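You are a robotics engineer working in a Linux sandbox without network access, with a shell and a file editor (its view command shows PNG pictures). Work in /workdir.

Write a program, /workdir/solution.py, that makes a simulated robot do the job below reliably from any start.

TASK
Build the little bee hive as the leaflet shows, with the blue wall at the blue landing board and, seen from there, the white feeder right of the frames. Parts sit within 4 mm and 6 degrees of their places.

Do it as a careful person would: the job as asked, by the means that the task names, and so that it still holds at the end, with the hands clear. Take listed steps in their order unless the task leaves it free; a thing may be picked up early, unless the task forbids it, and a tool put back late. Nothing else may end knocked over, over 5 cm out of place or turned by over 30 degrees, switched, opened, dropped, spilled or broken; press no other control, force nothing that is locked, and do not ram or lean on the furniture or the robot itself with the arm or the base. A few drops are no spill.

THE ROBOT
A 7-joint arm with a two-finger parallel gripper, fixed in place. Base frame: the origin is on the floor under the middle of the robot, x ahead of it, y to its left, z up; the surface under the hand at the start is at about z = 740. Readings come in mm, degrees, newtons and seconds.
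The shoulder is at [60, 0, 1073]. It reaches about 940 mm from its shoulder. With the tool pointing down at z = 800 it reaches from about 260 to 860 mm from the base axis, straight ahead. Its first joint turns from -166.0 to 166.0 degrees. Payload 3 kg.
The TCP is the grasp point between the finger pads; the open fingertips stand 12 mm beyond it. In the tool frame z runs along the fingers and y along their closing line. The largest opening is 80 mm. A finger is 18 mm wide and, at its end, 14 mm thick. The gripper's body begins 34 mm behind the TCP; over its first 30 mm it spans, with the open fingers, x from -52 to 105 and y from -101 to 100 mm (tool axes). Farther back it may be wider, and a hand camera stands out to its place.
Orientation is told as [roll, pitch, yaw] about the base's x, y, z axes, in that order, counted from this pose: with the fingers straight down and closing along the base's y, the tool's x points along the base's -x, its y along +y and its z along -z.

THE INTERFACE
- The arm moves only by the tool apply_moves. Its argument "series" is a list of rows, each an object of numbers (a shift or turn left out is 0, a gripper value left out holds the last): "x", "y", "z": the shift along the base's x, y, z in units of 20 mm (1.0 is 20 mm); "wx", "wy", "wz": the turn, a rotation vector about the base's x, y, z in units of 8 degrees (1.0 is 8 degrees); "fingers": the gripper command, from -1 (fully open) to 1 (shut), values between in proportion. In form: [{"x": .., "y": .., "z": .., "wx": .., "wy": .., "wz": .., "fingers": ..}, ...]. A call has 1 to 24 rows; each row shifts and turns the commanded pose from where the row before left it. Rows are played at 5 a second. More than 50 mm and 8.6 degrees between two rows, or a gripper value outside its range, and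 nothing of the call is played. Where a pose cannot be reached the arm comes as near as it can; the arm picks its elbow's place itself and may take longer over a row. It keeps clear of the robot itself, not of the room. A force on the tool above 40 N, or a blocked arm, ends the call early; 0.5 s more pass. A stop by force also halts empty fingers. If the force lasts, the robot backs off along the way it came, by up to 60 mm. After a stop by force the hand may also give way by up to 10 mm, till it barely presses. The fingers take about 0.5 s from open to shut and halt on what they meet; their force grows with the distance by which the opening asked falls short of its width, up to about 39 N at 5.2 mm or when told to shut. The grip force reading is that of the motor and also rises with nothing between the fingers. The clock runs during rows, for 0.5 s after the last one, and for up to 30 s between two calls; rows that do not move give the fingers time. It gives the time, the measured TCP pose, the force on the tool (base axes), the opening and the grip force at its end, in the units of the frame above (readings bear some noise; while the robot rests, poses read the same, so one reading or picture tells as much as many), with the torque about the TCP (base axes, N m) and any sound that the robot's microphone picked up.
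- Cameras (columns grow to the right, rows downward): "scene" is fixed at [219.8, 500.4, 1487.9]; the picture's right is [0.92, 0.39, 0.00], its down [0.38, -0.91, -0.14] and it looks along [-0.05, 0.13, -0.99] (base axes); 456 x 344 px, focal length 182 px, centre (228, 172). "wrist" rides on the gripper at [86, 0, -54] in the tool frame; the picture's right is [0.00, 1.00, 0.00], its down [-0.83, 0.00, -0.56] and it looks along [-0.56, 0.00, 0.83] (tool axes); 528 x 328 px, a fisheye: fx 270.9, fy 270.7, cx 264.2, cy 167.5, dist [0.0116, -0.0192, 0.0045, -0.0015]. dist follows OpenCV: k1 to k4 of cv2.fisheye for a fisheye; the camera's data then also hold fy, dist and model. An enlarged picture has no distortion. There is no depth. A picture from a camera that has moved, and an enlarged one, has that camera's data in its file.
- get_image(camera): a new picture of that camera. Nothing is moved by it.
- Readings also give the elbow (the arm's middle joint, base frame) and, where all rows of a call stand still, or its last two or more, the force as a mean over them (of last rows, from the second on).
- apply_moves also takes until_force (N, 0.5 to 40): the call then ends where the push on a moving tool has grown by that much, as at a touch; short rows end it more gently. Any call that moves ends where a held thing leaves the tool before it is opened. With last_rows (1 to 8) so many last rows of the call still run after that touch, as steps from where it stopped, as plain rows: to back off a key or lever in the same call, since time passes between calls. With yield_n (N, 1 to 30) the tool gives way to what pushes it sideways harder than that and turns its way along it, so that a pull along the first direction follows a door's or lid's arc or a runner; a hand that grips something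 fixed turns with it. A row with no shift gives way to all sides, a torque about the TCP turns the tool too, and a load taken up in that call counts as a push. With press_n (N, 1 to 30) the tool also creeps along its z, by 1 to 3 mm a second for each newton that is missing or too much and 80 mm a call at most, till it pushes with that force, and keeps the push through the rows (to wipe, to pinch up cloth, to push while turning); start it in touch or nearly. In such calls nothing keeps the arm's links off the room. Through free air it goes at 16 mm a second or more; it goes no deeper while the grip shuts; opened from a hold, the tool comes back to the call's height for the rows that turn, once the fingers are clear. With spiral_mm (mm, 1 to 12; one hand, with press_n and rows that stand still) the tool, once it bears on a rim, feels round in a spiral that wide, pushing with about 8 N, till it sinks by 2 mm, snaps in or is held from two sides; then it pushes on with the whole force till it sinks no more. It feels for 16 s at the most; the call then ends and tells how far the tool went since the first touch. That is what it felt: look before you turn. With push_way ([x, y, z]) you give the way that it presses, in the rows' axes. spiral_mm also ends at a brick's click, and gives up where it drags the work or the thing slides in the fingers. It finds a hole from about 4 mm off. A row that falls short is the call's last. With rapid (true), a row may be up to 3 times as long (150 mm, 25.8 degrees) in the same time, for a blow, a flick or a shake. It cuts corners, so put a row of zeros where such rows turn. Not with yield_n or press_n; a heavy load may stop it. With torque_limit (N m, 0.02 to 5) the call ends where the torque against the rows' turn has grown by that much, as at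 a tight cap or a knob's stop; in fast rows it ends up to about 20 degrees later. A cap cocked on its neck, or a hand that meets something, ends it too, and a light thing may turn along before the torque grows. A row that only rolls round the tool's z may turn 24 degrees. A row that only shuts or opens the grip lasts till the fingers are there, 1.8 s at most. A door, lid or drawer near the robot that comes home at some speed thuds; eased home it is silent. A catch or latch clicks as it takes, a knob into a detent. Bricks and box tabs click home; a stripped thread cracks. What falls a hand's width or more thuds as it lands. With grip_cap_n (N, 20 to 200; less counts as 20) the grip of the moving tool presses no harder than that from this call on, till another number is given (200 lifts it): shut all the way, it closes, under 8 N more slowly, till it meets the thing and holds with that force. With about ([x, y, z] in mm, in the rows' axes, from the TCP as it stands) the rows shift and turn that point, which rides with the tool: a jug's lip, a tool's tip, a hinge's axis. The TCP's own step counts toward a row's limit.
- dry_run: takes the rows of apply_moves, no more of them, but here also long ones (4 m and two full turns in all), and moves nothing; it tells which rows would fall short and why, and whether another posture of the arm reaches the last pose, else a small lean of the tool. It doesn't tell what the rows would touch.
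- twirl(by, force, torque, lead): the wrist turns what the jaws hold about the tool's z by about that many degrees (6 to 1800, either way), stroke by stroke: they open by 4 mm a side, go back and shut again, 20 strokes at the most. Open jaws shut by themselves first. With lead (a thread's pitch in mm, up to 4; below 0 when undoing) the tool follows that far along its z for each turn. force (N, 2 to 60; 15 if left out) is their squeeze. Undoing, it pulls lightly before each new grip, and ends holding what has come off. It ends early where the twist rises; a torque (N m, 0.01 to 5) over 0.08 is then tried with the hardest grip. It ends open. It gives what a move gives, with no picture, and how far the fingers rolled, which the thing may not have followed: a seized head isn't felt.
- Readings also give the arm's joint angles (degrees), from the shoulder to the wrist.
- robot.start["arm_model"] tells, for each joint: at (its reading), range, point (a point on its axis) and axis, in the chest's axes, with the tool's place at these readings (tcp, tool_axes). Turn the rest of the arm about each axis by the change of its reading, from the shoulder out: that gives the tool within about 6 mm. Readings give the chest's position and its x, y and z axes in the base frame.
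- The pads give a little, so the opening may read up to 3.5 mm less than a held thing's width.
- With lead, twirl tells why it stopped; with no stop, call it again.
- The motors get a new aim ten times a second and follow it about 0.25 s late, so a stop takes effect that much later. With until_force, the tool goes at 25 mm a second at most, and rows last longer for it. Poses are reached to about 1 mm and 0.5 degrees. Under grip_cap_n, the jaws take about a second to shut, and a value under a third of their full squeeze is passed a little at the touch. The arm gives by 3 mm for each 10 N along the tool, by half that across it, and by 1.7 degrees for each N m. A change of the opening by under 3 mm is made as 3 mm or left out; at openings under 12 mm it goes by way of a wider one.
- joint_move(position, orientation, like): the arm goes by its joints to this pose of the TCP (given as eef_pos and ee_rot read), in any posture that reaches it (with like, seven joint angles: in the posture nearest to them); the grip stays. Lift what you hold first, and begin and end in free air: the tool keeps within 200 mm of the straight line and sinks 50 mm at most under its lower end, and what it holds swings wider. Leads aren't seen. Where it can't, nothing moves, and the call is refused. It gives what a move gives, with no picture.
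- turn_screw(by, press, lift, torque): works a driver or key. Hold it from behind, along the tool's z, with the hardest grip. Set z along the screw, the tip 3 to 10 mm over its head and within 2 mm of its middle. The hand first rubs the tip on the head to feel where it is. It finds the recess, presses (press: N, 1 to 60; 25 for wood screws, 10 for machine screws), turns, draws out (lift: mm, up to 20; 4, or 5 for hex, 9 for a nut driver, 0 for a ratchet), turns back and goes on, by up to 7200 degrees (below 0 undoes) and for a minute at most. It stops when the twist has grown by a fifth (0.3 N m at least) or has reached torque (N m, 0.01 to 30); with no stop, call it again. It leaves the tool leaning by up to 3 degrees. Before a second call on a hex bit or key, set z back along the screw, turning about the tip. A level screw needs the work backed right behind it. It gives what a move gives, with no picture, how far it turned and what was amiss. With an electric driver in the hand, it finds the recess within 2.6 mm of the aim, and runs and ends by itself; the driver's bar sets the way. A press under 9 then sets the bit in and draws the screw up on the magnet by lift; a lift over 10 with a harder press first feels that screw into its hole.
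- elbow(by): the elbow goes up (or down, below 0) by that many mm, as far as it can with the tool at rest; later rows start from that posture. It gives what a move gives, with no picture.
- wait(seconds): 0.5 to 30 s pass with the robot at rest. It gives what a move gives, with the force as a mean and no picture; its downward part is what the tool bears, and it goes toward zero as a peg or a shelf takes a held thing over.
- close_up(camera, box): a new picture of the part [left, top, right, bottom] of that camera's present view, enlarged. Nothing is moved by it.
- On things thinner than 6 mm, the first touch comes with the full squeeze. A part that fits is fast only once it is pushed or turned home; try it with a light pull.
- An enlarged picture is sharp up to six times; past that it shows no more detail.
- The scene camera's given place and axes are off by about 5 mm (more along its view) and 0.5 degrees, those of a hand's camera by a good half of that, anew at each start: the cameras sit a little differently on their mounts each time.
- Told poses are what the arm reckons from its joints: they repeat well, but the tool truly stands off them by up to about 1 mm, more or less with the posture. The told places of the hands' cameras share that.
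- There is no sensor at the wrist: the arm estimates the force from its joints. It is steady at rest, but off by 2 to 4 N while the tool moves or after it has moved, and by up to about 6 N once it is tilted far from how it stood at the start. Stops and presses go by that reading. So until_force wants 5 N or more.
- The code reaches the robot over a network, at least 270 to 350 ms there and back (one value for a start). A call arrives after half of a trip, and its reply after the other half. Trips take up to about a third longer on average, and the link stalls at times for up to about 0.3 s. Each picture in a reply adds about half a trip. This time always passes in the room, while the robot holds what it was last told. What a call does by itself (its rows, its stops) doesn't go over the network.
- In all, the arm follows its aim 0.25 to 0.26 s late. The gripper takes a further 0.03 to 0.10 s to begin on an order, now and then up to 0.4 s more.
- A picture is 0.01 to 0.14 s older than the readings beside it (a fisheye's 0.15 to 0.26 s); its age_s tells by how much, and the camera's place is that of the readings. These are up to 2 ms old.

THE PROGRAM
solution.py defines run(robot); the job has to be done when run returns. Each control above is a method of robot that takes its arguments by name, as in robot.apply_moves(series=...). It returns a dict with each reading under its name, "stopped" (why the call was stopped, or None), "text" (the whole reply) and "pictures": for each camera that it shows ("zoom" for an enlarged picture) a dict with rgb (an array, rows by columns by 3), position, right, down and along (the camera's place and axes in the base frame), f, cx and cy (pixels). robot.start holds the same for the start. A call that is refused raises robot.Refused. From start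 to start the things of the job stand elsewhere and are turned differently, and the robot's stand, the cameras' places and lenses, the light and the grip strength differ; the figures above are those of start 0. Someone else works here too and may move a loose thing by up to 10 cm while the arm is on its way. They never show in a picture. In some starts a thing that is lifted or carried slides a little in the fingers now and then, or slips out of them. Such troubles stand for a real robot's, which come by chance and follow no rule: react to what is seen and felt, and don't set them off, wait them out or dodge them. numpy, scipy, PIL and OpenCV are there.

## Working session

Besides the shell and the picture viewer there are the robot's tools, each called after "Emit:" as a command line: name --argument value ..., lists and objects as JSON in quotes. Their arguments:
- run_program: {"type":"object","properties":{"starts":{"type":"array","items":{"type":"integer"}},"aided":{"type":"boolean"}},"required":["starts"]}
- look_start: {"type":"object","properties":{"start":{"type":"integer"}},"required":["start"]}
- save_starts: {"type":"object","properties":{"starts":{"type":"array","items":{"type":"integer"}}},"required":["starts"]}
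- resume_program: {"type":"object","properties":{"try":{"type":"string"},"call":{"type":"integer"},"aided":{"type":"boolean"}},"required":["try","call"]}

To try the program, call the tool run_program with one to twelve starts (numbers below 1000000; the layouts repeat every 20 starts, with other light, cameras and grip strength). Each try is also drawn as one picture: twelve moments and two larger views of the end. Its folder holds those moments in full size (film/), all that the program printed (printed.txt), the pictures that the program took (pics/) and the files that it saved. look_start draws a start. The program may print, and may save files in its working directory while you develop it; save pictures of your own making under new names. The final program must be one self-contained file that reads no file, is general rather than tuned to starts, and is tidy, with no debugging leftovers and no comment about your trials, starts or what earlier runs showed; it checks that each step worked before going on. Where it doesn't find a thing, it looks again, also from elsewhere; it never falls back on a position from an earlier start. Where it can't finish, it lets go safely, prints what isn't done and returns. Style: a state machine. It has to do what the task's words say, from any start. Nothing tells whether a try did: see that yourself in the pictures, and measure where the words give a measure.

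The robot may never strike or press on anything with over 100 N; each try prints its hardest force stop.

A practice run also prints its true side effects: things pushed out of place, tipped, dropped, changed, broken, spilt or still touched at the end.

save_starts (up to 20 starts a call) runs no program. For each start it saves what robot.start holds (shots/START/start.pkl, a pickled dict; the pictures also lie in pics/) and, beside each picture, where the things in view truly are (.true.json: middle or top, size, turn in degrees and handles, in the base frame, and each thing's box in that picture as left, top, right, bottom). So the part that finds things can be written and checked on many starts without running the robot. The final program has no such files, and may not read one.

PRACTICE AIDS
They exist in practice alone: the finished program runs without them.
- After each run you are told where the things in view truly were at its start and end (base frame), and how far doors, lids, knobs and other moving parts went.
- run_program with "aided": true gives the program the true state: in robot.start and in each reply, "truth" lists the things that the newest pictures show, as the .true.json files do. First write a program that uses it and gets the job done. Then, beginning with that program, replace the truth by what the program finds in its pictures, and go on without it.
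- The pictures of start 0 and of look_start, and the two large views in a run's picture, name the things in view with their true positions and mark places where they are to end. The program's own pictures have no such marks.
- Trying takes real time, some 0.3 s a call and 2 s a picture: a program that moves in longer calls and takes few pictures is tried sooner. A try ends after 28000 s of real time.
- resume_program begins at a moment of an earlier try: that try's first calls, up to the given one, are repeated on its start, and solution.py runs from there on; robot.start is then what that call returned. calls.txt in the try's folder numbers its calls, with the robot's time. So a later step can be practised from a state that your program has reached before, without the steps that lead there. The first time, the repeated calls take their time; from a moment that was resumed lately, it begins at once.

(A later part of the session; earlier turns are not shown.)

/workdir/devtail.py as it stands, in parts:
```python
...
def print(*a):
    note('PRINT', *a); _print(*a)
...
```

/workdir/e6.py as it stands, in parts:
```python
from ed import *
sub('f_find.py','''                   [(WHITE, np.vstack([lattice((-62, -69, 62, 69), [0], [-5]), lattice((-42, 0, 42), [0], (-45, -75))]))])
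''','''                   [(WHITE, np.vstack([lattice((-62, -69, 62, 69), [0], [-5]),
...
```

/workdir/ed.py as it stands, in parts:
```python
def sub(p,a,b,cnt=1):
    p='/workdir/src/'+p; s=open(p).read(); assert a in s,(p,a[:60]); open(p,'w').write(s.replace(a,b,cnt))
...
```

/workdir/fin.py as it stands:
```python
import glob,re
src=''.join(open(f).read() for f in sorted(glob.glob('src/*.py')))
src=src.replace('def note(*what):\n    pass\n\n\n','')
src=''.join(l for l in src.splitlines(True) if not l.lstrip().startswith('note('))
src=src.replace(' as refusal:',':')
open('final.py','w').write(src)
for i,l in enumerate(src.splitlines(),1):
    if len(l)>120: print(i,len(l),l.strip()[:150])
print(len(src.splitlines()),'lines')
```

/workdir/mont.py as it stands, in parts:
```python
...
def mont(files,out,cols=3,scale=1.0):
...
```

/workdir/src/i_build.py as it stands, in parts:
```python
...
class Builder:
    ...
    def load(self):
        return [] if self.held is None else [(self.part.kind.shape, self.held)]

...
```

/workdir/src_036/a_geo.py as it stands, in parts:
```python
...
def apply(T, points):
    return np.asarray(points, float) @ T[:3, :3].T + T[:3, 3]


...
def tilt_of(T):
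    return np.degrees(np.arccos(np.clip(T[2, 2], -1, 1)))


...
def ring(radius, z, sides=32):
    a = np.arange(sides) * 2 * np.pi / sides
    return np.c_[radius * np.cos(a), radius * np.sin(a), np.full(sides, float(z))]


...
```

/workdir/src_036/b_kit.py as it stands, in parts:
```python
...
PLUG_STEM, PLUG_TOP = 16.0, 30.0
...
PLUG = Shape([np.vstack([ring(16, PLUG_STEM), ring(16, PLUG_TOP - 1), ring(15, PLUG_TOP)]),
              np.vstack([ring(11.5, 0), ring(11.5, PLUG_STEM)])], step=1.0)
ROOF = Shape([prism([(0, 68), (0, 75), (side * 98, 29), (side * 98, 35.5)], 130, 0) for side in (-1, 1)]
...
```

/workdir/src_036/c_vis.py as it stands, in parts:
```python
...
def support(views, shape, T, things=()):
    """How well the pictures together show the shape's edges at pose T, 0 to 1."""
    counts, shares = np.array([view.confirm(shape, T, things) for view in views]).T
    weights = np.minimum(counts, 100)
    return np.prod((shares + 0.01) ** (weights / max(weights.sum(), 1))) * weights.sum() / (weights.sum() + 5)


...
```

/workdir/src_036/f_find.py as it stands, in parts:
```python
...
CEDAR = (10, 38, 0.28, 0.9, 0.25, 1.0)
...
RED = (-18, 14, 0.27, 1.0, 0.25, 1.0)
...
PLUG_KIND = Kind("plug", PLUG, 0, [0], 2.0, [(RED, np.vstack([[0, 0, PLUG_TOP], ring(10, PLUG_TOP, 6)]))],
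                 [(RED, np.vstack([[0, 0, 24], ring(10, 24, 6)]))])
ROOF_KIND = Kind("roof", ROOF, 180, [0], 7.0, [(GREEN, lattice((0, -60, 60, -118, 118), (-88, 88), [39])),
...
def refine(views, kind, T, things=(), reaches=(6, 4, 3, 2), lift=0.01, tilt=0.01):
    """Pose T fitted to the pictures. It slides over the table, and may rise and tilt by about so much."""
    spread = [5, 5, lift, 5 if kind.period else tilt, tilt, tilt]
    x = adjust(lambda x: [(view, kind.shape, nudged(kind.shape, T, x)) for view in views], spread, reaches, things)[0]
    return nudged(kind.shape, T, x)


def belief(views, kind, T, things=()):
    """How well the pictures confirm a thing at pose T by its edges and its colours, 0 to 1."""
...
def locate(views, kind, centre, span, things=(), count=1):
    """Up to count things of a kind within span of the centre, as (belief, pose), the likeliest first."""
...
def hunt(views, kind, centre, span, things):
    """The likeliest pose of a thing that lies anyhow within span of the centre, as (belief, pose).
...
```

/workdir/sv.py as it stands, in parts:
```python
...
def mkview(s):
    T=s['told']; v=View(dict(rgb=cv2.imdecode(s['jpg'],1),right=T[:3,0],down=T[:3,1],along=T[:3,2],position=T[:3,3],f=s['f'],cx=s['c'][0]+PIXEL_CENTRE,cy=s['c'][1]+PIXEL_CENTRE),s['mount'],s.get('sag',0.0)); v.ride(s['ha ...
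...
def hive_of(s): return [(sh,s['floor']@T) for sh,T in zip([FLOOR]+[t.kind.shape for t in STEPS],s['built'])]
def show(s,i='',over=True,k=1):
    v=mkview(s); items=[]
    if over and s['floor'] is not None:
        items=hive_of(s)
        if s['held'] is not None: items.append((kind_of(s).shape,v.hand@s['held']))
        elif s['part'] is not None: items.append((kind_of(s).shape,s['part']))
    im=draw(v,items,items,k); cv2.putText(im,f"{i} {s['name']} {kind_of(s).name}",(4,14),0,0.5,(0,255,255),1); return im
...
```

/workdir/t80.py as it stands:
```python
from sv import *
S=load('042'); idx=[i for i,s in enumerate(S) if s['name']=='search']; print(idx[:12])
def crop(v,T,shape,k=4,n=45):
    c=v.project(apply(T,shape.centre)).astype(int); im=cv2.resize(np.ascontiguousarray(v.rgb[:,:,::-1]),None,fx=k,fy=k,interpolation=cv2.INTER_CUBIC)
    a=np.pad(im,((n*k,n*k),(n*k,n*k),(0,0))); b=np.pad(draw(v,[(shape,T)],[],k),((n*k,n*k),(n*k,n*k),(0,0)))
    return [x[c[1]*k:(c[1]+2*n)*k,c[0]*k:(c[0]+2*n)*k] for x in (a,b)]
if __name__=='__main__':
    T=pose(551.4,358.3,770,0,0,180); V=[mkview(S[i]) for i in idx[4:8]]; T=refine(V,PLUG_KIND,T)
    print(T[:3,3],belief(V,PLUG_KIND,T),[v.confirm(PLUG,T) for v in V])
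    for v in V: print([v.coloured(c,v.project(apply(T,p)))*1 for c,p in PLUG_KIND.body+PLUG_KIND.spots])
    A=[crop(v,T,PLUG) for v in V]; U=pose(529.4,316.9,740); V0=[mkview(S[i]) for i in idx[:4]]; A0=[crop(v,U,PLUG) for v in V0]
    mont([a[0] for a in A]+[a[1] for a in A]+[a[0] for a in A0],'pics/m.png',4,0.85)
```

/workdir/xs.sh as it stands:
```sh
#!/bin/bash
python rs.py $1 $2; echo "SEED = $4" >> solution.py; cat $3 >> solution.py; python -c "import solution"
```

```bash
cd /workdir && sed -n 340,670p src/i_build.py
```

```text
        arm.glide(shifted(arm.hand, -2.5 * UP), 2.0)
        arm.glide(shifted(arm.hand, shift), 4.0)
        note("dragged", shift, arm.reading["ft_force"])
        arm.follow([shifted(arm.hand, 20 * UP), *path[-2:]], 20.0)
        self.part.T = shifted(self.part.T, shift)
        return self.search

    def nudge(self):
        """Pushes a part that hangs off centre along its notches, with the shut fingers."""
        arm, path = self.arm, self.plan.place.route.path
        print(f"{self.part.kind.name}: it hangs off centre")
        arm.open_to(0)
        if not arm.glide(path[0], 5.0, until_force=8):
            arm.settle(path[0])
            arm.glide(path[-3], 2.0, until_force=8)
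            note("nudged", arm.off(path[-3]), arm.reading["ft_force"])
            arm.follow([path[0]], 8.0)
        arm.follow(self.plan.pick.route.path[1:], 15.0)
        self.part.T = self.plan.place.goal
        return self.search

    # ---- bringing it to its place

    def holding(self):
        return abs(self.arm.gap - self.plan.pick.grip.width) < 5

    def check_hold(self):
        if self.held is not None and not self.holding():
            raise Trouble("it slipped out of the fingers")

    def lift(self):
        """Lifts the part. One that sticks in a sideways seat is drawn out first."""
        arm, step, seat = self.arm, self.step, self.seats[0]
        if step.way[2] == 0 and np.linalg.norm((self.part.T - seat)[:3, 3]) < step.depth + 8:
            arm.follow([shifted(arm.hand, -(step.depth + 4) * seat[:3, :3] @ step.way + 0.5 * UP)], 4.0)
        arm.follow([shifted(arm.hand, 20 * UP)], 7.0)
        arm.follow(self.plan.pick.route.path[1:], 25.0)
        self.check_hold()
        return self.carry

    def carry(self):
        arm, route = self.arm, self.plan.place.route
        self.part.T = arm.hand @ self.held
        if not (self.travel(route.path[-1], route.joints) and arm.can_follow(route.path[-2::-1])):
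            self.part.banned.append(self.plan.pick.grip)
            raise Trouble("the arm cannot reach its place")
        return self.align

    def sight_held(self, view):
        """Fits the held part to a picture, and tells whether it has moved in the fingers since the last look.

        A slide is made up for if it is more than the camera's error. An end wall shows too little to tell its slide.
        """
        shape, plain = self.part.kind.shape, self.part.kind is not END_KIND
        self.check_hold()
        looks, share = fit_in_hand(view.in_hand(self.aside), shape, self.looks, -view.hand[2, :3], search=plain)
        moved = share < self.share - 0.18 or (plain and separation(shape, self.looks, looks) > 5)
        foot = shape.corners[:, 2].min() * UP
        shift = apply(inv(self.held) @ looks, foot) - foot
        turn = np.linalg.norm(turn_between(self.held, looks))
        beside = [0, looks[1, 3] - self.held[1, 3], 0]
        note("held", share, shift, turn, moved)
        self.share = share
        if share > 0.5:
            self.looks = looks if plain else shifted(self.held, beside)
        if share > 0.5 and plain:
            if np.linalg.norm(shift[:2]) > 3.5 or turn * shape.radius > 210:
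                self.held = shifted(looks, np.negative(beside))
            elif abs(shift[2]) > 3.5:
                self.held = self.held @ pose(z=shift[2])
        self.part.T = view.hand @ self.held
        return moved

    def sight_hive(self, views):
        """Fits the hive to the pictures, as far as they show it, and tells how far it has moved."""
        bench, before = self.bench, self.bench.floor
        if not bench.shows_hive(views):
            return 0.0
        for span in (0, 125):
            floor, rating = bench.sight_hive(views, span)
            note("hive", span, rating, (inv(before) @ floor)[:2, 3], yaw_of(inv(before) @ floor))
            way = separation(FLOOR, before, floor)
            if rating > (THERE if way < 4 else SURE):
                bench.floor = floor
                return way
        raise Trouble("the hive is not where it was")

    def align(self):
        """Brings the part to just before its goal, by what two pictures show of both."""
        arm, building, path = self.arm, self.plan.purpose == BUILD, self.plan.place.route.path
        arm.follow([path[-2], shifted(path[-2], path[-2][:3, :2] @ [8, 6] * [1, 1, 0])])
        self.aside, self.part.T = arm.shoot(), arm.hand @ self.held
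        if building and self.sight_hive([self.aside]) > 10:
            return self.reroute
        near = shifted(self.goal @ inv(self.held),
                       path[1][:3, 3] - path[0][:3, 3] if self.sideways else (self.step.depth + 25) * UP)
        arm.follow([shifted(near, max(path[-2][2, 3] - near[2, 3] - 20, 0) * UP), near], 20.0)
        view = arm.shoot()
        self.sight_held(view)
        if building and self.sight_hive([view]) > 10:
            return self.reroute
        return self.set_before if self.sideways else self.enter

    def reroute(self):
        """Plans the way anew, as the hive has been moved."""
        print("The hive has moved.")
        planner = self.bench.planner(self.kinematics, self.part)
        place = planner.place(self.step, self.plan.pick.grip.width, self.held, self.seats)
        if not place:
            raise Trouble("its place is out of reach with this grip")
        self.plan = self.plan._replace(place=place)
        self.rise(planner.skyline + 55)
        return self.carry

    def stray(self):
        """How far the aim is put off because the held part's foot is seen beside the place it is taken to have.

        A post's peg is in plain view, so its line of sight counts in full.
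        """
        hand, shape = self.arm.hand, self.part.kind.shape
        eye = (hand @ self.arm.camera @ self.arm.mount)[:3, 3]
        taken, seen = (apply(hand @ T, shape.corners[:, 2].min() * UP) - eye for T in (self.held, self.looks))
        plain = shape is POST and tilt_of(hand) < 30
        stray = seen * taken[2] / seen[2] - taken if plain else 0.6 * (seen - taken) * [1, 1, 0]
        note("stray", stray)
        return np.clip(stray, -3, 3)

    def set_before(self):
        """Sets the block down on the floor board, before the entrance."""
        arm, step, seat = self.arm, self.step, self.goal
        T = shifted(seat, seat[:3, :2] @ (HOPS[self.misses[BUILD] % 3] - (step.depth + 2) * step.way[:2]))
        hand = shifted(T @ inv(self.held), -self.stray())
        arm.settle(shifted(hand, 9 * UP))
        arm.glide(shifted(hand, -4 * UP), 1.0, until_force=5)
        note("set", arm.hand[2, 3] - hand[2, 3])
        self.check_hold()
        arm.open_to(self.plan.pick.grip.width + 10)
        self.part.T, self.held = T, None
        self.misses[BUILD] += 1
        return self.push_in

    def push_in(self):
        """Pushes the block home with the fingertips."""
        arm, step, seat = self.arm, self.step, self.goal
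        hand, way = seat @ self.plan.pick.grip.hand, seat[:3, :3] @ step.way
        tips = np.vstack([apply(T, shape.solids[0]) for shape, T in fingers(hand, 0)])
        tips = tips[tips[:, 2] < heights([(step.kind.shape, seat)])[1]]
        home = shifted(hand, ((apply(seat, step.kind.shape.corners) @ way).min() - (tips @ way).max()) * way)
        start = shifted(home, -(step.depth + 5) * way)
        arm.follow([start], 10.0)
        arm.open_to(24)
        arm.settle(start)
        arm.glide(shifted(home, 2.5 * way), 2.0, until_force=8)
        note("pushed", (home[:3, 3] - arm.hand[:3, 3]) @ way, bool(arm.reading["stopped"]), arm.reading["ft_force"])
        arm.follow([shifted(home, -8 * way), shifted(start, 50 * UP)], 15.0)
        arm.open_to(80)
        return self.verify

    def enter(self):
        """Feels the part into the mouth of its seat, after each miss a little to another side."""
        arm, step, goal, drop = self.arm, self.step, self.goal, self.plan.place.drop
        hop = HOPS[self.misses[self.plan.purpose] % len(HOPS)]
        self.aim = shifted(goal @ inv(self.held), goal[:3, :2] @ hop * [1, 1, 0] + drop * UP - self.stray())
        depth = step.depth - drop
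        arm.settle(shifted(self.aim, (depth + 24) * UP))
        stopped = depth > 12 and arm.glide(shifted(self.aim, (depth - 9) * UP), 2.5, until_force=7)
        note("entry", hop, stopped, arm.hand[2, 3] - self.aim[2, 3], arm.reading["ft_force"], arm.reading["torque"])
        stopped = stopped and arm.hand[2, 3] - self.aim[2, 3] > depth - 2
        self.check_hold()
        swung = step.kind in WALLS and self.sight_held(arm.shoot())
        return self.miss if stopped or swung else self.lower

    def lower(self):
        """Lowers the part till it bears on its seat."""
        arm, aim = self.arm, self.aim
        arm.glide(shifted(aim, 4 * UP), 4.0, until_force=12)
        note("slide", bool(arm.reading["stopped"]), arm.hand[2, 3] - aim[2, 3], arm.reading["ft_force"], arm.reading["torque"])
        arm.glide(shifted(aim, -(0 if self.plan.place.drop else 12) * UP), 1.0, until_force=7)
        note("seat", bool(arm.reading["stopped"]), arm.hand[2, 3] - aim[2, 3], arm.reading["ft_force"], arm.reading["torque"])
        self.check_hold()
        return self.miss if arm.hand[2, 3] - aim[2, 3] > max(self.step.depth / 3, 10) else self.release

    def miss(self):
        """Lifts a part that did not go in. After five misses it is put back, or let go if that was being done."""
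        purpose = self.plan.purpose
        self.misses[purpose] += 1
        last = self.misses[purpose] % 5 == 0
        if last and purpose != BUILD:
            return self.release
        self.arm.follow([shifted(self.aim, (self.step.depth + 25) * UP)], 10.0)
        if last:
            raise Trouble("it does not go in")
        return self.align

    def release(self):
        arm, part, width, path = self.arm, self.part, self.plan.pick.grip.width, self.plan.place.route.path
        planner = self.bench.planner(self.kinematics, part)
        arm.open_to(planner.opening(arm.hand, width, (20, 14, 9, 6), 0.7) or width + 3.5)
        part.T, self.held = self.goal, None
        arm.follow([shifted(arm.hand, 20 * UP)], 10.0)
        arm.follow([shifted(arm.hand, (path[-2][2, 3] - arm.hand[2, 3]) * UP)], 25.0)
        arm.open_to(80)
        return self.verify if self.plan.purpose == BUILD else self.search

    # ---- checking it

    def seated(self, T, within=3.2):
        """The seat in which a part at pose T sits, or None."""
        kind = self.step.kind
        for seat in self.seats:
            D = inv(seat) @ T
            turn = np.linalg.norm(turn_between(seat, T)) if kind.period else tilt_of(D)
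            if np.linalg.norm(apply(D, kind.shape.centre) - kind.shape.centre) < within and turn < 4.5:
                return seat
        return None

    def verify(self):
        """Checks in a picture that the part sits in its seat. The roof hides the hive, but was felt to go over it."""
        bench, part = self.bench, self.part
        views = [self.arm.shoot()]
        self.sight_hive(views)
        part.T = self.goal
        fits = [refine(views, part.kind, part.T @ pose(yaw=turn), bench.things(part), lift=1.5)
                for turn in part.kind.twists]
        rating, T = max(((bench.confirms(views, part, T), T) for T in fits), key=lambda fit: fit[0])
        note("verify", bench.shows_hive(views), rating, (inv(part.T) @ T)[:3, 3], yaw_of(inv(part.T) @ T))
        if rating > SURE and (bench.shows_hive(views) or part.kind is ROOF_KIND):
            if self.seated(T) is not None:
                return self.advance
            if self.off_centre(T):
                part.T = T
                return self.recentre
        return self.search

    def off_centre(self, T):
        """Whether a part at pose T is the roof, down on the hive and worth another shift."""
        return (self.step.kind is ROOF_KIND and self.plan.purpose == BUILD and self.seated(T, 9) is not None
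                and self.troubles < PATIENCE)

    def recentre(self):
        """Shifts the roof, which has play on the hive, to its place without lifting it off."""
        arm, route, grip = self.arm, self.plan.place.route, self.plan.pick.grip
        print("roof: it sits off centre")
        self.troubles += 1
        if not self.travel(route.path[-1], route.joints):
            raise Trouble("the arm cannot reach its place")
        arm.follow([route.path[-2], shifted(self.part.T @ grip.hand, 30 * UP)])
        if not self.take_hold():
            return self.search
        self.aim = self.goal @ grip.hand
        arm.follow([shifted(arm.hand, 3 * UP), shifted(self.aim, 6 * UP)], 1.5)
        return self.lower

    def advance(self):
        bench, part = self.bench, self.part
        bench.loose.remove(part)
        bench.add(part.kind.shape, inv(bench.floor) @ part.T)
        self.part, self.troubles, self.misses = None, 0, Counter()
        self.todo.pop(0)
        return self.choose if self.todo else self.withdraw

    # ---- when things go wrong

    def recover(self):
        bench = self.bench
        if bench.ground is None:
            return self.find_floor if self.troubles < PATIENCE else self.withdraw
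        if self.held is not None and self.holding():
            if self.plan.purpose != SLIDE:
                return self.put_back
            self.arm.open_to(self.plan.pick.opening)
        if self.held is not None:
            self.part.T, self.held = self.arm.hand @ self.held, None
            note("dropped from", self.part.T[:3, 3], "rest", self.origin[:3, 3])
        self.rise(bench.skyline(self.part) + 55)
        return self.search if self.part else self.choose

    def put_back(self):
        """Takes the held part back to where it came from, to be taken anew."""
        self.plan = Plan(SET_DOWN, self.plan.pick, Place(0, self.origin, 0, self.plan.pick.route))
        self.rise(self.bench.skyline(self.part) + 55)
        return self.carry

    def search(self):
        """Looks from several sides for the part, which may lie anyhow, and at what stands around it."""
        bench, part = self.bench, self.part
        last = np.r_[apply(part.T, part.kind.shape.centre)[:2], TABLE + 50]
        self.arm.open_to(80)
        for place, radius in [(last, 170), (last, 300), *((place + 40 * UP, 220) for place in self.places())]:
            views = self.pictures(place, 4, radius)
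            rating, T = bench.seek(views, part, place, radius + 40)
            note("seek", rating, *([] if T is None else [T[:3, 3], yaw_of(T), tilt_of(T)]))
            if rating > SURE:
                break
        else:
            bench.loose.remove(part)
            self.part = None
            raise Trouble("it is not to be seen")
        part.T = T
        self.sight_hive(views)
        seat = self.seated(T)
        if seat is not None:
            part.T = seat
            return self.advance
        if self.off_centre(T):
            return self.recentre
        part.fallen = True
        bench.review(views, part)
        self.troubles += 0.5
        return self.choose

    # ---- ends

    def withdraw(self):
        """Sets down what may still be held, and takes the hand clear."""
        if self.held is not None:
            self.arm.glide(shifted(self.arm.hand, -300 * UP), 5.0, until_force=8)
            self.arm.open_to(self.arm.gap + 12)
            self.held = None
        self.rise(self.bench.skyline() + 80)
        return self.report

    def report(self):
        print("Not done: " + ", ".join(step.kind.name for step in self.todo) if self.todo else "The hive is built.")


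def run(robot):
    Builder(robot).run()
```

```bash
cd /workdir && cat ed.py sv.py mk.sh rs.py && sed -n 1,163p src/a_geo.py
```

```text
def sub(p,a,b,cnt=1):
    p='/workdir/src/'+p; s=open(p).read(); assert a in s,(p,a[:60]); open(p,'w').write(s.replace(a,b,cnt))
def cut(p,a,b,new):
    p='/workdir/src/'+p; s=open(p).read(); i=s.index(a); j=s.index(b,i) if b else len(s); open(p,'w').write(s[:i]+new+s[j:])
from tools import *
KINDS={k.name:k for k in KIT}; STEPS=leaflet_steps()
def rundir(n): return sorted(glob.glob(f'/workdir/runs/{n}*'))[0]
def load(n): return pickle.load(open(rundir(n)+'/shots.pkl','rb'))
def mkview(s):
    T=s['told']; v=View(dict(rgb=cv2.imdecode(s['jpg'],1),right=T[:3,0],down=T[:3,1],along=T[:3,2],position=T[:3,3],f=s['f'],cx=s['c'][0]+PIXEL_CENTRE,cy=s['c'][1]+PIXEL_CENTRE),s['mount'],s.get('sag',0.0)); v.ride(s['hand'],s['gap']); return v
def kind_of(s): return KINDS[s['kind']] if s.get('kind') else STEPS[len(STEPS)-s['left']].kind
def hive_of(s): return [(sh,s['floor']@T) for sh,T in zip([FLOOR]+[t.kind.shape for t in STEPS],s['built'])]
def show(s,i='',over=True,k=1):
    v=mkview(s); items=[]
    if over and s['floor'] is not None:
        items=hive_of(s)
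        if s['held'] is not None: items.append((kind_of(s).shape,v.hand@s['held']))
        elif s['part'] is not None: items.append((kind_of(s).shape,s['part']))
    im=draw(v,items,items,k); cv2.putText(im,f"{i} {s['name']} {kind_of(s).name}",(4,14),0,0.5,(0,255,255),1); return im
if __name__=='__main__':
    S=load(sys.argv[1]); idx=eval(sys.argv[2]); cols=int(sys.argv[3]); sc=float(sys.argv[4]); over=len(sys.argv)<6
    mont([show(S[i],i,over) for i in idx if i<len(S)],'pics/m.png',cols,sc)
#!/bin/bash
cd /workdir; cat src/*.py devtail.py > solution.py; python -c "import solution" && wc -l solution.py
# rs.py RUN left [nth] -> builds solution.py for a resume from the snapshot with so many steps left; prints the call number
import sys,glob,pickle,base64,zlib,re,subprocess
d=sorted(glob.glob(f'/workdir/runs/{sys.argv[1]}*'))[0]
S=[s for s in pickle.load(open(d+'/snaps.pkl','rb')) if s['left']==int(sys.argv[2])]; s=S[int(sys.argv[3]) if len(sys.argv)>3 else 0]
subprocess.run(['./mk.sh'])
src=open('solution.py').read().replace('RESUME = None','RESUME = '+repr(base64.b64encode(zlib.compress(pickle.dumps(s))).decode()))
open('solution.py','w').write(src)
print(d,s['t'])
L=open(d+'/calls.txt').read().splitlines()
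for l in L:
    m=re.findall(r'[\d.]+',l)
    if len(m)>1 and abs(float(m[1])-s['t'])<6: print(l[:100])
"""Builds the little bee hive: posts, walls, entrance block, frames, feeder, crown board, plug, roof.

Lengths are in mm, angles in degrees, poses are 4 x 4 matrices in the robot's base frame.
"""
import copy
import itertools
from collections import Counter, namedtuple

import cv2
import numpy as np
from scipy.spatial import ConvexHull
from scipy.spatial.transform import Rotation

UP = np.array([0.0, 0.0, 1.0])


# ---------------------------------------------------------------- poses and solids

def pose(x=0.0, y=0.0, z=0.0, yaw=0.0, pitch=0.0, roll=0.0):
    (cz, cy, cx), (sz, sy, sx) = np.cos(np.radians([yaw, pitch, roll])), np.sin(np.radians([yaw, pitch, roll]))
    return np.array([[cz * cy, cz * sy * sx - sz * cx, cz * sy * cx + sz * sx, x],
                     [sz * cy, sz * sy * sx + cz * cx, sz * sy * cx - cz * sx, y],
                     [-sy, cy * sx, cy * cx, z],
                     [0.0, 0.0, 0.0, 1.0]])


def inv(T):
    out = np.eye(4)
    out[:3, :3] = T[:3, :3].T
    out[:3, 3] = -T[:3, :3].T @ T[:3, 3]
    return out


def apply(T, points):
    return np.asarray(points, float) @ T[:3, :3].T + T[:3, 3]


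def shifted(T, by):
    out = T.copy()
    out[:3, 3] += by
    return out


def unit(v):
    return v / np.maximum(np.linalg.norm(v, axis=-1, keepdims=True), 1e-9)


def wrap(angle, period=360.0):
    return (angle + period / 2) % period - period / 2


def yaw_of(T):
    return np.degrees(np.arctan2(T[1, 0], T[0, 0]))


def tilt_of(T):
    return np.degrees(np.arccos(np.clip(T[2, 2], -1, 1)))


def turn_between(A, B):
    """The rotation vector, in base axes, that turns pose A into pose B."""
    return Rotation.from_matrix(B[:3, :3] @ A[:3, :3].T).as_rotvec(degrees=True)


def box(x0, x1, y0, y1, z0, z1):
    return lattice((x0, x1), (y0, y1), (z0, z1))


def slab(half_x, half_y, z0, z1):
    return box(-half_x, half_x, -half_y, half_y, z0, z1)


def ring(radius, z, sides=32):
    a = np.arange(sides) * 2 * np.pi / sides
    return np.c_[radius * np.cos(a), radius * np.sin(a), np.full(sides, float(z))]


def lattice(xs, ys, zs):
    return np.array(list(itertools.product(xs, ys, zs)), float)


def rectangle(x0, x1, y0, y1, z):
    return np.array([[x0, y0, z], [x1, y0, z], [x1, y1, z], [x0, y1, z]], float)


class Shape:
    """A union of convex solids, with points along its edges and along outlines marked on its top."""

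    def __init__(self, solids, marks=(), step=2.5):
        self.solids, self.marks = solids, marks
        self.corners = np.vstack(solids)
        self.centre = (self.corners.min(0) + self.corners.max(0)) / 2
        self.radius = np.linalg.norm(self.corners - self.centre, axis=1).max()
        hulls = [ConvexHull(s) for s in solids]
        self.planes = [np.unique(h.equations.round(5), axis=0) for h in hulls]
        rows = []
        for hull in hulls:
            for i, j in np.ndindex(*hull.neighbors.shape):
                k = hull.neighbors[i, j]
                n1, n2 = hull.equations[i, :3], hull.equations[k, :3]
                if k > i and n1 @ n2 < 0.9999:
                    rows.append(self.sample(*hull.points[np.delete(hull.simplices[i], j)], n1, n2, step))
        rows = np.vstack(rows)
        p, n1, n2 = rows[:, :3], rows[:, 6:9], rows[:, 9:]
        cos = np.sum(n1 * n2, axis=1, keepdims=True)
        over_faces = p + 0.1 * n1 - 0.1 * unit(n2 - cos * n1), p + 0.1 * n2 - 0.1 * unit(n1 - cos * n2)
        rows = rows[(self.distance(over_faces[0]) > 0) & (self.distance(over_faces[1]) > 0)]
        drawn = [self.sample(a, b, UP, UP, step) for m in marks for a, b in zip(m, np.roll(m, -1, axis=0))]
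        rows = np.vstack([rows] + drawn)
        self.points, self.tangents, self.n1, self.n2 = np.split(rows, 4, axis=1)
        cos = np.sum(self.n1 * self.n2, axis=1)
        self.sharp = (cos < 0.9) | (cos > 0.9999)

    @staticmethod
    def sample(a, b, n1, n2, step):
        n = max(1, int(round(np.linalg.norm(b - a) / step)))
        along = a + np.outer((np.arange(n) + 0.5) / n, b - a)
        return np.hstack([along, np.tile(np.r_[unit(b - a), n1, n2], (n, 1))])

    def distance(self, points):
        """A lower bound of the distance from the shape, below 0 inside it."""
        return np.min([(points @ p[:, :3].T + p[:, 3]).max(1) for p in self.planes], axis=0)

    def outermost(self, points):
        """Which of the points lie on the shape's convex hull, or nearly."""
        planes = ConvexHull(self.corners).equations
        return (points @ planes[:, :3].T + planes[:, 3]).max(1) > -3.5

    def gap_to(self, points, enough):
        near = np.all((points > self.corners.min(0) - enough) & (points < self.corners.max(0) + enough), axis=1)
        return self.distance(points[near]).min() if near.any() else enough

    def hides(self, eye, points):
        """Which points cannot be seen from the eye, all in the shape's own frame."""
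        rays = points - eye
        limit = 1 - 0.3 / np.linalg.norm(rays, axis=1)
        hidden = np.zeros(len(points), bool)
        for p in self.planes:
            slope = rays @ p[:, :3].T
            slope[np.abs(slope) < 1e-9] = 1e-9
            at = -(p[:, :3] @ eye + p[:, 3] + 0.03) / slope
            enter = np.where(slope < 0, at, 0).max(1)
            leave = np.where(slope > 0, at, np.inf).min(1)
            hidden |= (enter < leave) & (enter < limit)
        return hidden


def merged(things):
    """One shape out of a list of (shape, pose)."""
    return Shape([apply(T, s) for shape, T in things for s in shape.solids],
                 [apply(T, m) for shape, T in things for m in shape.marks])


def heights(things):
    """The lowest and the highest z of a list of (shape, pose)."""
    z = np.concatenate([apply(T, shape.corners)[:, 2] for shape, T in things])
    return z.min(), z.max()


def between(A, B, share):
    T = shifted(A, share * (B[:3, 3] - A[:3, 3]))
    T[:3, :3] = Rotation.from_rotvec(share * turn_between(A, B), degrees=True).as_matrix() @ A[:3, :3]
    return T
```

```bash
cd /workdir && python - <<'E'
from ed import *
sub('b_kit.py',"np.vstack([ring(11.5, 0), ring(11.5, PLUG_STEM)])","np.vstack([ring(10.5, 0), ring(12, 5), ring(12, PLUG_STEM)])")
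sub('f_find.py',"[(RED, np.vstack([[0, 0, 24], ring(10, 24, 6)]))])","[(RED, ring(14, 22, 8)), (CEDAR, ring(6, 3, 4))])")
E
./mk.sh
cat > t82.py <<'E'
from t80 import *
import time
V=[mkview(S[i]) for i in idx[4:8]]; V0=[mkview(S[i]) for i in idx[:4]]
L,W=pickle.load(open('plug.pkl','rb'))
s=S[idx[0]]; print([k for k in s])
for name,vs,T in (('lying',V0,L),('head',V,W)):
    print(name,'true belief',belief(vs,PLUG_KIND,T),'support',support(vs,PLUG,T),tilt_of(T),apply(T,PLUG.centre))
    for off in ((0,0,0),(30,-20,0),(-40,30,0)):
        t0=time.time(); r,U=hunt(vs,PLUG_KIND,apply(T,PLUG.centre)+off,210,hive_of(s))
        print('  hunt',round(r,2),round(tilt_of(U)),apply(U,PLUG.centre).round(1),round(time.time()-t0,1))
    for r,U in locate(vs,PLUG_KIND,apply(T,PLUG.centre),210,hive_of(s),2):
        U=refine(vs,PLUG_KIND,U,hive_of(s),(6,4,3,2),3,3); print('  locate',round(r,2),round(belief(vs,PLUG_KIND,U),2),round(tilt_of(U)),apply(U,PLUG.centre).round(1))
E
python t82.py
```

```text
2174 solution.py
[2, 3, 4, 5, 8, 9, 10, 11, 12, 13, 14, 15]
['jpg', 'told', 'f', 'c', 'hand', 'gap', 'mount', 'sag', 'note', 'name', 'left', 'floor', 'held', 'kind', 'part', 'loose', 'built']
lying true belief 0.8848553231116097 support 0.9003791007100591 72.96572813547327 [519.6  321.07 754.84]
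  hunt 0.88 73 [519.5 321.1 754.8] 10.3
  hunt 0.88 73 [519.5 321.1 754.8] 9.5
  hunt 0.88 73 [519.5 321.1 754.8] 11.6
  locate 0.29 0.38 13 [514.5 327.2 751.7]
head true belief 0.6543138569995383 support 0.8719004127713562 179.1646741418626 [551.5  358.23 755.21]
  hunt 0.65 179 [551.6 358.2 755.1] 10.6
  hunt 0.65 179 [551.6 358.2 755.1] 10.4
  hunt 0.65 179 [551.6 358.2 755.1] 9.6
```

```bash
cd /workdir && ./xs.sh 031_start110 17 x_plug.py 3 && cat devtail.py nt.sh
```

```text
2174 solution.py
/workdir/runs/031_start110 141.5
55 138.3 s joint_move
56 138.6 s close_up
57 141.5 s joint_move
58 141.9 s close_up
59 147.3 s joint_move


# ---- development wrapper
import pickle, time, traceback, os
NOTES, SHOTS, SNAPS = ['0 STATE start'], [], []
RESUME = None
def _fmt(w):
    if isinstance(w, (str, bool, np.bool_)) or w is None: return str(w)
    try: return np.array2string(np.round(np.array(w, float), 2), separator=',', suppress_small=True, max_line_width=300).replace(' ', '')
    except Exception: return str(w)
def _dump():
    open('notes.txt', 'w').write('\n'.join(NOTES) + '\n'); pickle.dump(SHOTS, open('shots.pkl', 'wb')); pickle.dump(SNAPS, open('snaps.pkl', 'wb'))
def note(*what):
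    B = BUILDER
    NOTES.append(f"{B.arm.reading['t']:.0f} " + ' '.join(_fmt(w) for w in what))
    if what[:2] == ('STATE', 'choose'):
        SNAPS.append(dict(t=B.arm.reading['t'], start=START, left=len(B.todo), floor=B.bench.floor, mount=B.arm.mount, sag=B.arm.sag, opening=B.arm.opening,
                          loose=[(p.kind.name, p.T) for p in B.bench.loose], built=[T for _, T in B.bench.built],
                          homes=[(k.name, T) for k, T in B.bench.homes], ground=B.bench.ground.solids))
_shoot = Arm.shoot
def _shoot2(self, points=None):
    v = _shoot(self, points); B = BUILDER
    SHOTS.append(dict(jpg=cv2.imencode('.png', v.rgb)[1], told=v.told, f=v.f, c=v.c, hand=v.hand, gap=self.gap, mount=self.mount, sag=self.sag, note=len(NOTES),
                      name=[n for n in NOTES if 'STATE' in n][-1].split()[-1], left=len(B.todo), floor=B.bench.floor, held=B.held, kind=B.part and B.part.kind.name,
                      part=None if B.part is None else B.part.T, loose=[(p.kind.name, p.T) for p in B.bench.loose], built=[T for _, T in B.bench.built]))
    NOTES.append(f'   shot {len(SHOTS)-1}')
    return v
Arm.shoot = _shoot2
_print = print
def print(*a):
    note('PRINT', *a); _print(*a)
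def run(robot):
    global BUILDER, START
    t = time.process_time(); now = robot.start
    if RESUME:
        import base64, zlib
        s = pickle.loads(zlib.decompress(base64.b64decode(RESUME)))
        class Proxy:
            start = s['start']
            def __getattr__(self, n): return getattr(robot, n)
        B = BUILDER = Builder(Proxy()); START = s['start']
        if 'eef_pos' not in now: now = robot.wait(seconds=0.5)
        B.arm.reading, B.arm.mount, B.arm.opening, B.bench.floor = now, s['mount'], s['opening'], s['floor']
        B.arm.sag = s.get('sag', 0.0)
        for T in s['built'][1:]: B.bench.add(B.todo.pop(0).kind.shape, T)
        kinds = {k.name: k for k in KIT}
        B.bench.loose = [Part(kinds[n], T) for n, T in s['loose']]
        B.bench.homes = [(kinds[n], T) for n, T in s.get('homes', s['loose'])]; B.bench.racks = racks(B.bench.homes); B.bench.ground = Shape(s['ground'], step=500)
        B.find_floor = B.choose
        if 'experiment' in globals(): B.run = lambda: experiment(B)
    else:
        START = {k: v for k, v in now.items() if k != 'pictures'}; START['pictures'] = {'wrist': dict(now['pictures']['wrist'])}
        START['pictures']['wrist']['rgb'] = np.zeros_like(now['pictures']['wrist']['rgb'])
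        BUILDER = Builder(robot)
    try: BUILDER.run()
    except Exception: _print(traceback.format_exc()[-1500:])
    _print(f"t={BUILDER.arm.reading['t']:.0f} cpu={time.process_time()-t:.0f} shots={len(SHOTS)}")
    _dump()
#!/bin/bash
# nt.sh run n  -> last n notes
grep -v "STATE\|hint" /workdir/runs/$1*/notes.txt | tr '\n' '~' | sed 's/~   shot \([0-9]*\)/ #\1/g' | tr '~' '\n' | tail -${2:-20} | head -${3:-1000} | cut -c1-150
```

Emit:
resume_program --try "031_start110" --call 57

```text
start 110: the program ran to its end; ended at 649 s after 246 calls; force stops 0; side effects: none; picture: runs/043_start110/film.png
truly, at the start (base frame, mm): hive floor board middle [338.0, 458.0, 752.0], turned -4.0 degrees; corner post middle [260.0, 643.0, 807.0], turned 0.0 degrees; corner post middle [320.0, 643.0, 807.0], turned 90.0 degrees; corner post middle [380.0, 643.0, 807.0], turned 0.0 degrees; corner post middle [440.0, 643.0, 807.0], turned 90.0 degrees; end wall middle [70.0, 334.0, 798.0], turned 0.0 degrees; end wall middle [70.0, 380.0, 798.0], turned 0.0 degrees; notched wall middle [70.0, 426.0, 798.0], turned 0.0 degrees; entrance wall middle [70.0, 472.0, 798.0], turned 0.0 degrees; comb frame middle [-34.0, 603.0, 796.0], turned 0.0 degrees; comb frame middle [13.0, 603.0, 796.0], turned 0.0 degrees; comb frame middle [60.0, 603.0, 796.0], turned 0.0 degrees; comb frame middle [107.0, 603.0, 796.0], turned 0.0 degrees; syrup feeder middle [154.0, 603.0, 798.0], turned 0.0 degrees; entrance block middle [518.0, 384.0, 752.0], turned 145.0 degrees; crown board middle [726.0, 371.0, 751.0], turned -176.0 degrees
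truly, at the end (base frame, mm): hive floor board middle [338.0, 458.0, 752.0], turned -4.0 degrees; corner post middle [260.0, 643.0, 807.0], turned 0.0 degrees; corner post middle [320.0, 643.0, 807.0], turned 90.0 degrees; corner post middle [380.0, 643.0, 807.0], turned 0.0 degrees; corner post middle [440.0, 643.0, 807.0], turned 90.0 degrees; end wall middle [70.0, 334.0, 798.0], turned 0.0 degrees; end wall middle [70.0, 380.0, 798.0], turned 0.0 degrees; notched wall middle [70.0, 426.0, 798.0], turned 0.0 degrees; entrance wall middle [70.0, 472.0, 798.0], turned 0.0 degrees; comb frame middle [-34.0, 603.0, 796.0], turned 0.0 degrees; comb frame middle [13.0, 603.0, 796.0], turned 0.0 degrees; comb frame middle [60.0, 603.0, 796.0], turned 0.0 degrees; comb frame middle [107.0, 603.0, 796.0], turned 0.0 degrees; syrup feeder middle [154.0, 603.0, 798.0], turned 0.0 degrees; entrance block middle [518.0, 388.0, 752.0], turned 150.0 degrees; crown board middle [726.0, 371.0, 751.0], turned -176.0 degrees
would build 1 t162
tossed at tilt 106.97
would build 2 t346
tossed at tilt 67.96
would build 3 t499
tossed at tilt 95.97
would build 4 t645
Not done: plug
t=649 cpu=87 shots=50
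```

```bash
cd /workdir && ./nt.sh 043 70
```

```text
198 hive 0. 0.92 [-0.22,0.02] 0.03
198 plan plug drag 0.01 0.01 [0.,25.54,2.21] 83.34 0. #6
219 there 0.79 [0.11,-0.,-0.03] 0. #7
221 there 0.81 [0.02,0.,0.12] -0.
232 dragged [-28.8,8.4,0.] [-0.6,-0.8,7.4] #8 #9 #10 #11
250 seek 0.84 [581.16,345.41,756.67] -16.58 91.2
250 hive 0. 0.98 [0.04,0.29] -0.
250 plan plug set down 3.09 1.58 [-0.,2.52,24.63] 57. 0. #12
259 there 0.86 [-0.36,-0.01,-0.49] 0. #13
261 there 0.88 [0.04,0.,0.08] -0.
272 gap False 30.8 [0.63,0.18] [1.1,-1.,2.6]
276 leg [-15.06,23.4,49.93,112.18,-6.54,67.66,-50.3] #14 #15
289 held 0.97 [0.06,-0.61,0.01] 1.17 False
289 stray [0.03,-0.34,-0.]
297 entry [0.,0.] False 6.07 [-2.8,-2.,0.5] [0.2,-0.29,0.47]
298 slide False 4.27 [-1.4,-2.,0.9] [0.19,-0.17,0.37]
301 seat True -0.43 [-2.7,-0.1,-0.4] [-0.16,-0.26,0.35]
309 leg [7.59,26.69,40.67,102.08,-31.03,92.56,-96.15] #16 #17 #18 #19
327 seek 0.82 [500.46,324.95,740.] -12.53 0.
327 hive 0. 0.95 [0.2,-0.06] 0.01
327 plan plug build 0. 0.01 [0.,0.,30.] 0. 0. #20
334 there 0.9 [-0.27,-0.34,0.] -0. #21
336 there 0.9 [0.03,0.17,0.] 0.
346 gap False 31. [0.71,0.28] [-0.6,-2.3,2.]
346 PRINT would build 2. t346
363 PRINT tossed at tilt 67.96 #22 #23 #24 #25
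380 seek 0.68 [503.32,292.75,770.] 95.85 180.
380 hive 0. 0.99 [-0.15,-0.19] -0.01
380 plan plug set down 5.64 0.01 [-0.,0.71,1.29] 135. 0. #26
402 there 0.72 [-0.17,-0.41,-0.] -0. #27
404 there 0.62 [0.12,0.02,-0.] -0.
414 gap False 23.2 [0.38,0.12] [-1.2,-0.5,3.2] #28 #29
429 held 0.84 [-0.28,1.03,-0.38] 0.21 False
429 stray [-0.06,0.17,0.]
438 entry [0.,0.] False 7.62 [-2.2,-1.7,1.5] [0.21,-0.26,0.01]
440 slide False 3.62 [-1.3,-1.6,2.7] [0.18,-0.01,-0.01]
443 seat True -3.18 [-0.8,-0.4,3.] [-0.02,-0.11,0.06] #30 #31 #32 #33
467 seek 0.85 [519.24,323.22,750.09] -85.78 72.65
467 hive 0. 0.96 [-0.09,-0.06] -0.
467 plan plug build 2.45 0.06 [0.,0.,30.] 28. 0. #34
487 there 0.85 [-0.15,0.04,-0.13] -0. #35
489 there 0.84 [-0.17,0.02,-0.06] -0.
499 gap False 31. [0.78,0.26] [0.8,-2.4,0.5]
499 PRINT would build 3. t499
503 refused it found no way there; nothing moved [489.5,321.1,948.17] [38.4,3.5,-2.,139.2,-96.8,22.2,-58.5] [524.83,320.13,960.9] [0.,67.97,12.45] [22
503 refused it found no way there; nothing moved [489.5,321.1,948.17] [38.4,3.5,-2.,139.2,-96.8,22.2,-58.5] [524.83,320.13,960.9] [0.,67.97,12.45] [38
521 PRINT tossed at tilt 95.97 #36 #37 #38 #39
536 seek 0.85 [470.88,308.33,756.13] -77.16 89.98
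536 hive 0. 0.93 [0.1,0.2] -0.07
536 plan plug set down 4.58 2.7 [0.,2.52,24.63] 57. 0.
536 leg [78.5,-19.25,-50.76,151.06,36.54,36.53,-11.04]
558 leg [95.68,-30.88,-70.86,149.69,55.73,35.21,-17.]
560 leg [98.97,-31.3,-74.57,147.97,65.14,37.89,-19.98] #40
566 there 0.87 [0.06,0.,0.] -0. #41
568 there 0.83 [0.22,-0.,-0.34] -0.
576 gap False 31. [0.17,0.15] [-0.1,-1.2,1.4]
580 leg [101.17,-1.59,-64.27,141.95,-20.,25.17,-29.8] #42 #43
591 held 0.68 [-0.1,-0.86,0.83] 0.14 False
591 stray [0.52,-0.06,0.]
600 entry [0.,0.] False 8.03 [0.2,-1.,0.2] [0.15,0.02,0.28]
601 slide False 3.93 [-1.3,-3.2,0.2] [0.31,-0.09,0.44]
604 seat True -0.67 [0.,-0.9,0.1] [0.12,0.,0.25] #44 #45 #46 #47
627 seek 0.83 [504.97,318.53,740.] -8.63 0.
627 hive 0. 0.95 [-0.05,-0.16] 0.08
627 plan plug build 0.01 0.01 [0.,0.,30.] 0. 0. #48
633 there 0.9 [-0.11,0.02,0.] -0. #49
636 there 0.9 [-0.14,-0.09,0.] -0.
645 gap False 30.8 [0.96,0.21] [0.2,-1.5,0.]
645 PRINT would build 4. t645
649 PRINT Not done: plug
```

```bash
cd /workdir && grep -n -B6 -A6 "not where it was" runs/042*/notes.txt | cut -c1-160 | head -70; grep -l "not where it was" runs/*/printed.txt
```

```text
86-   shot 41
87-   shot 42
88-   shot 43
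89-444 seek 0.52 [551.38,358.18,770.] 175.74 180.
90-444 hive 0. 0.32 [0.,1.33] -0.06
91-444 hive 125. 0.32 [0.,1.33] -0.06
92:444 PRINT plug: the hive is not where it was
93-444 STATE recover
94-444 STATE search
95-   shot 44
96-   shot 45
97-   shot 46
98-   shot 47
runs/014_start25/printed.txt
runs/020_start57/printed.txt
runs/022_start69/printed.txt
runs/022_start70/printed.txt
runs/022_start77/printed.txt
runs/029_start90/printed.txt
runs/034_start210/printed.txt
runs/042_start110/printed.txt
```

```bash
cd /workdir && cat runs/034_start210/printed.txt | head -20; cat > t83.py <<'E'
from sv import *
S=load('042'); mont([show(S[i],i) for i in range(40,44)],'pics/m.png',4,0.7)
E
python t83.py
```

```text
post: it is not to be seen
end wall: the arm was stopped: stopped in row 8: the held thing left the tool; the commanded pose is now the measured one
crown board: the fingers did not get hold of it
crown board: the hive is not where it was
The hive is built.
```

View /workdir/pics/m.png

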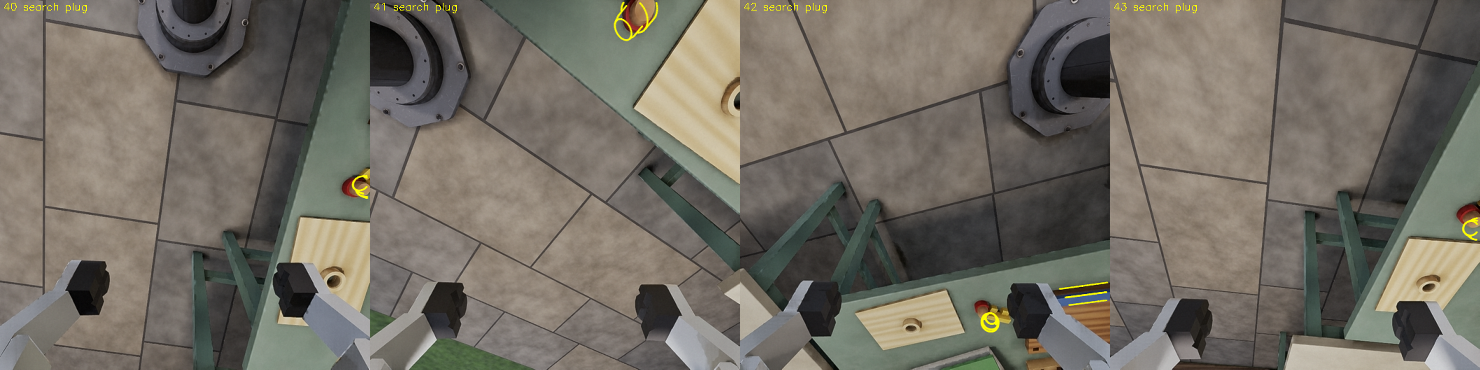

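```bash
cd /workdir && python fin.py && cp final.py solution.py && python -c "import solution" && wc -l solution.py && cp final.py final_044.py && rm -rf src_044 && cp -r src src_044 && grep -n "note(\|open(\|pickle" solution.py
```

```text
2087 lines
2087 solution.py
```

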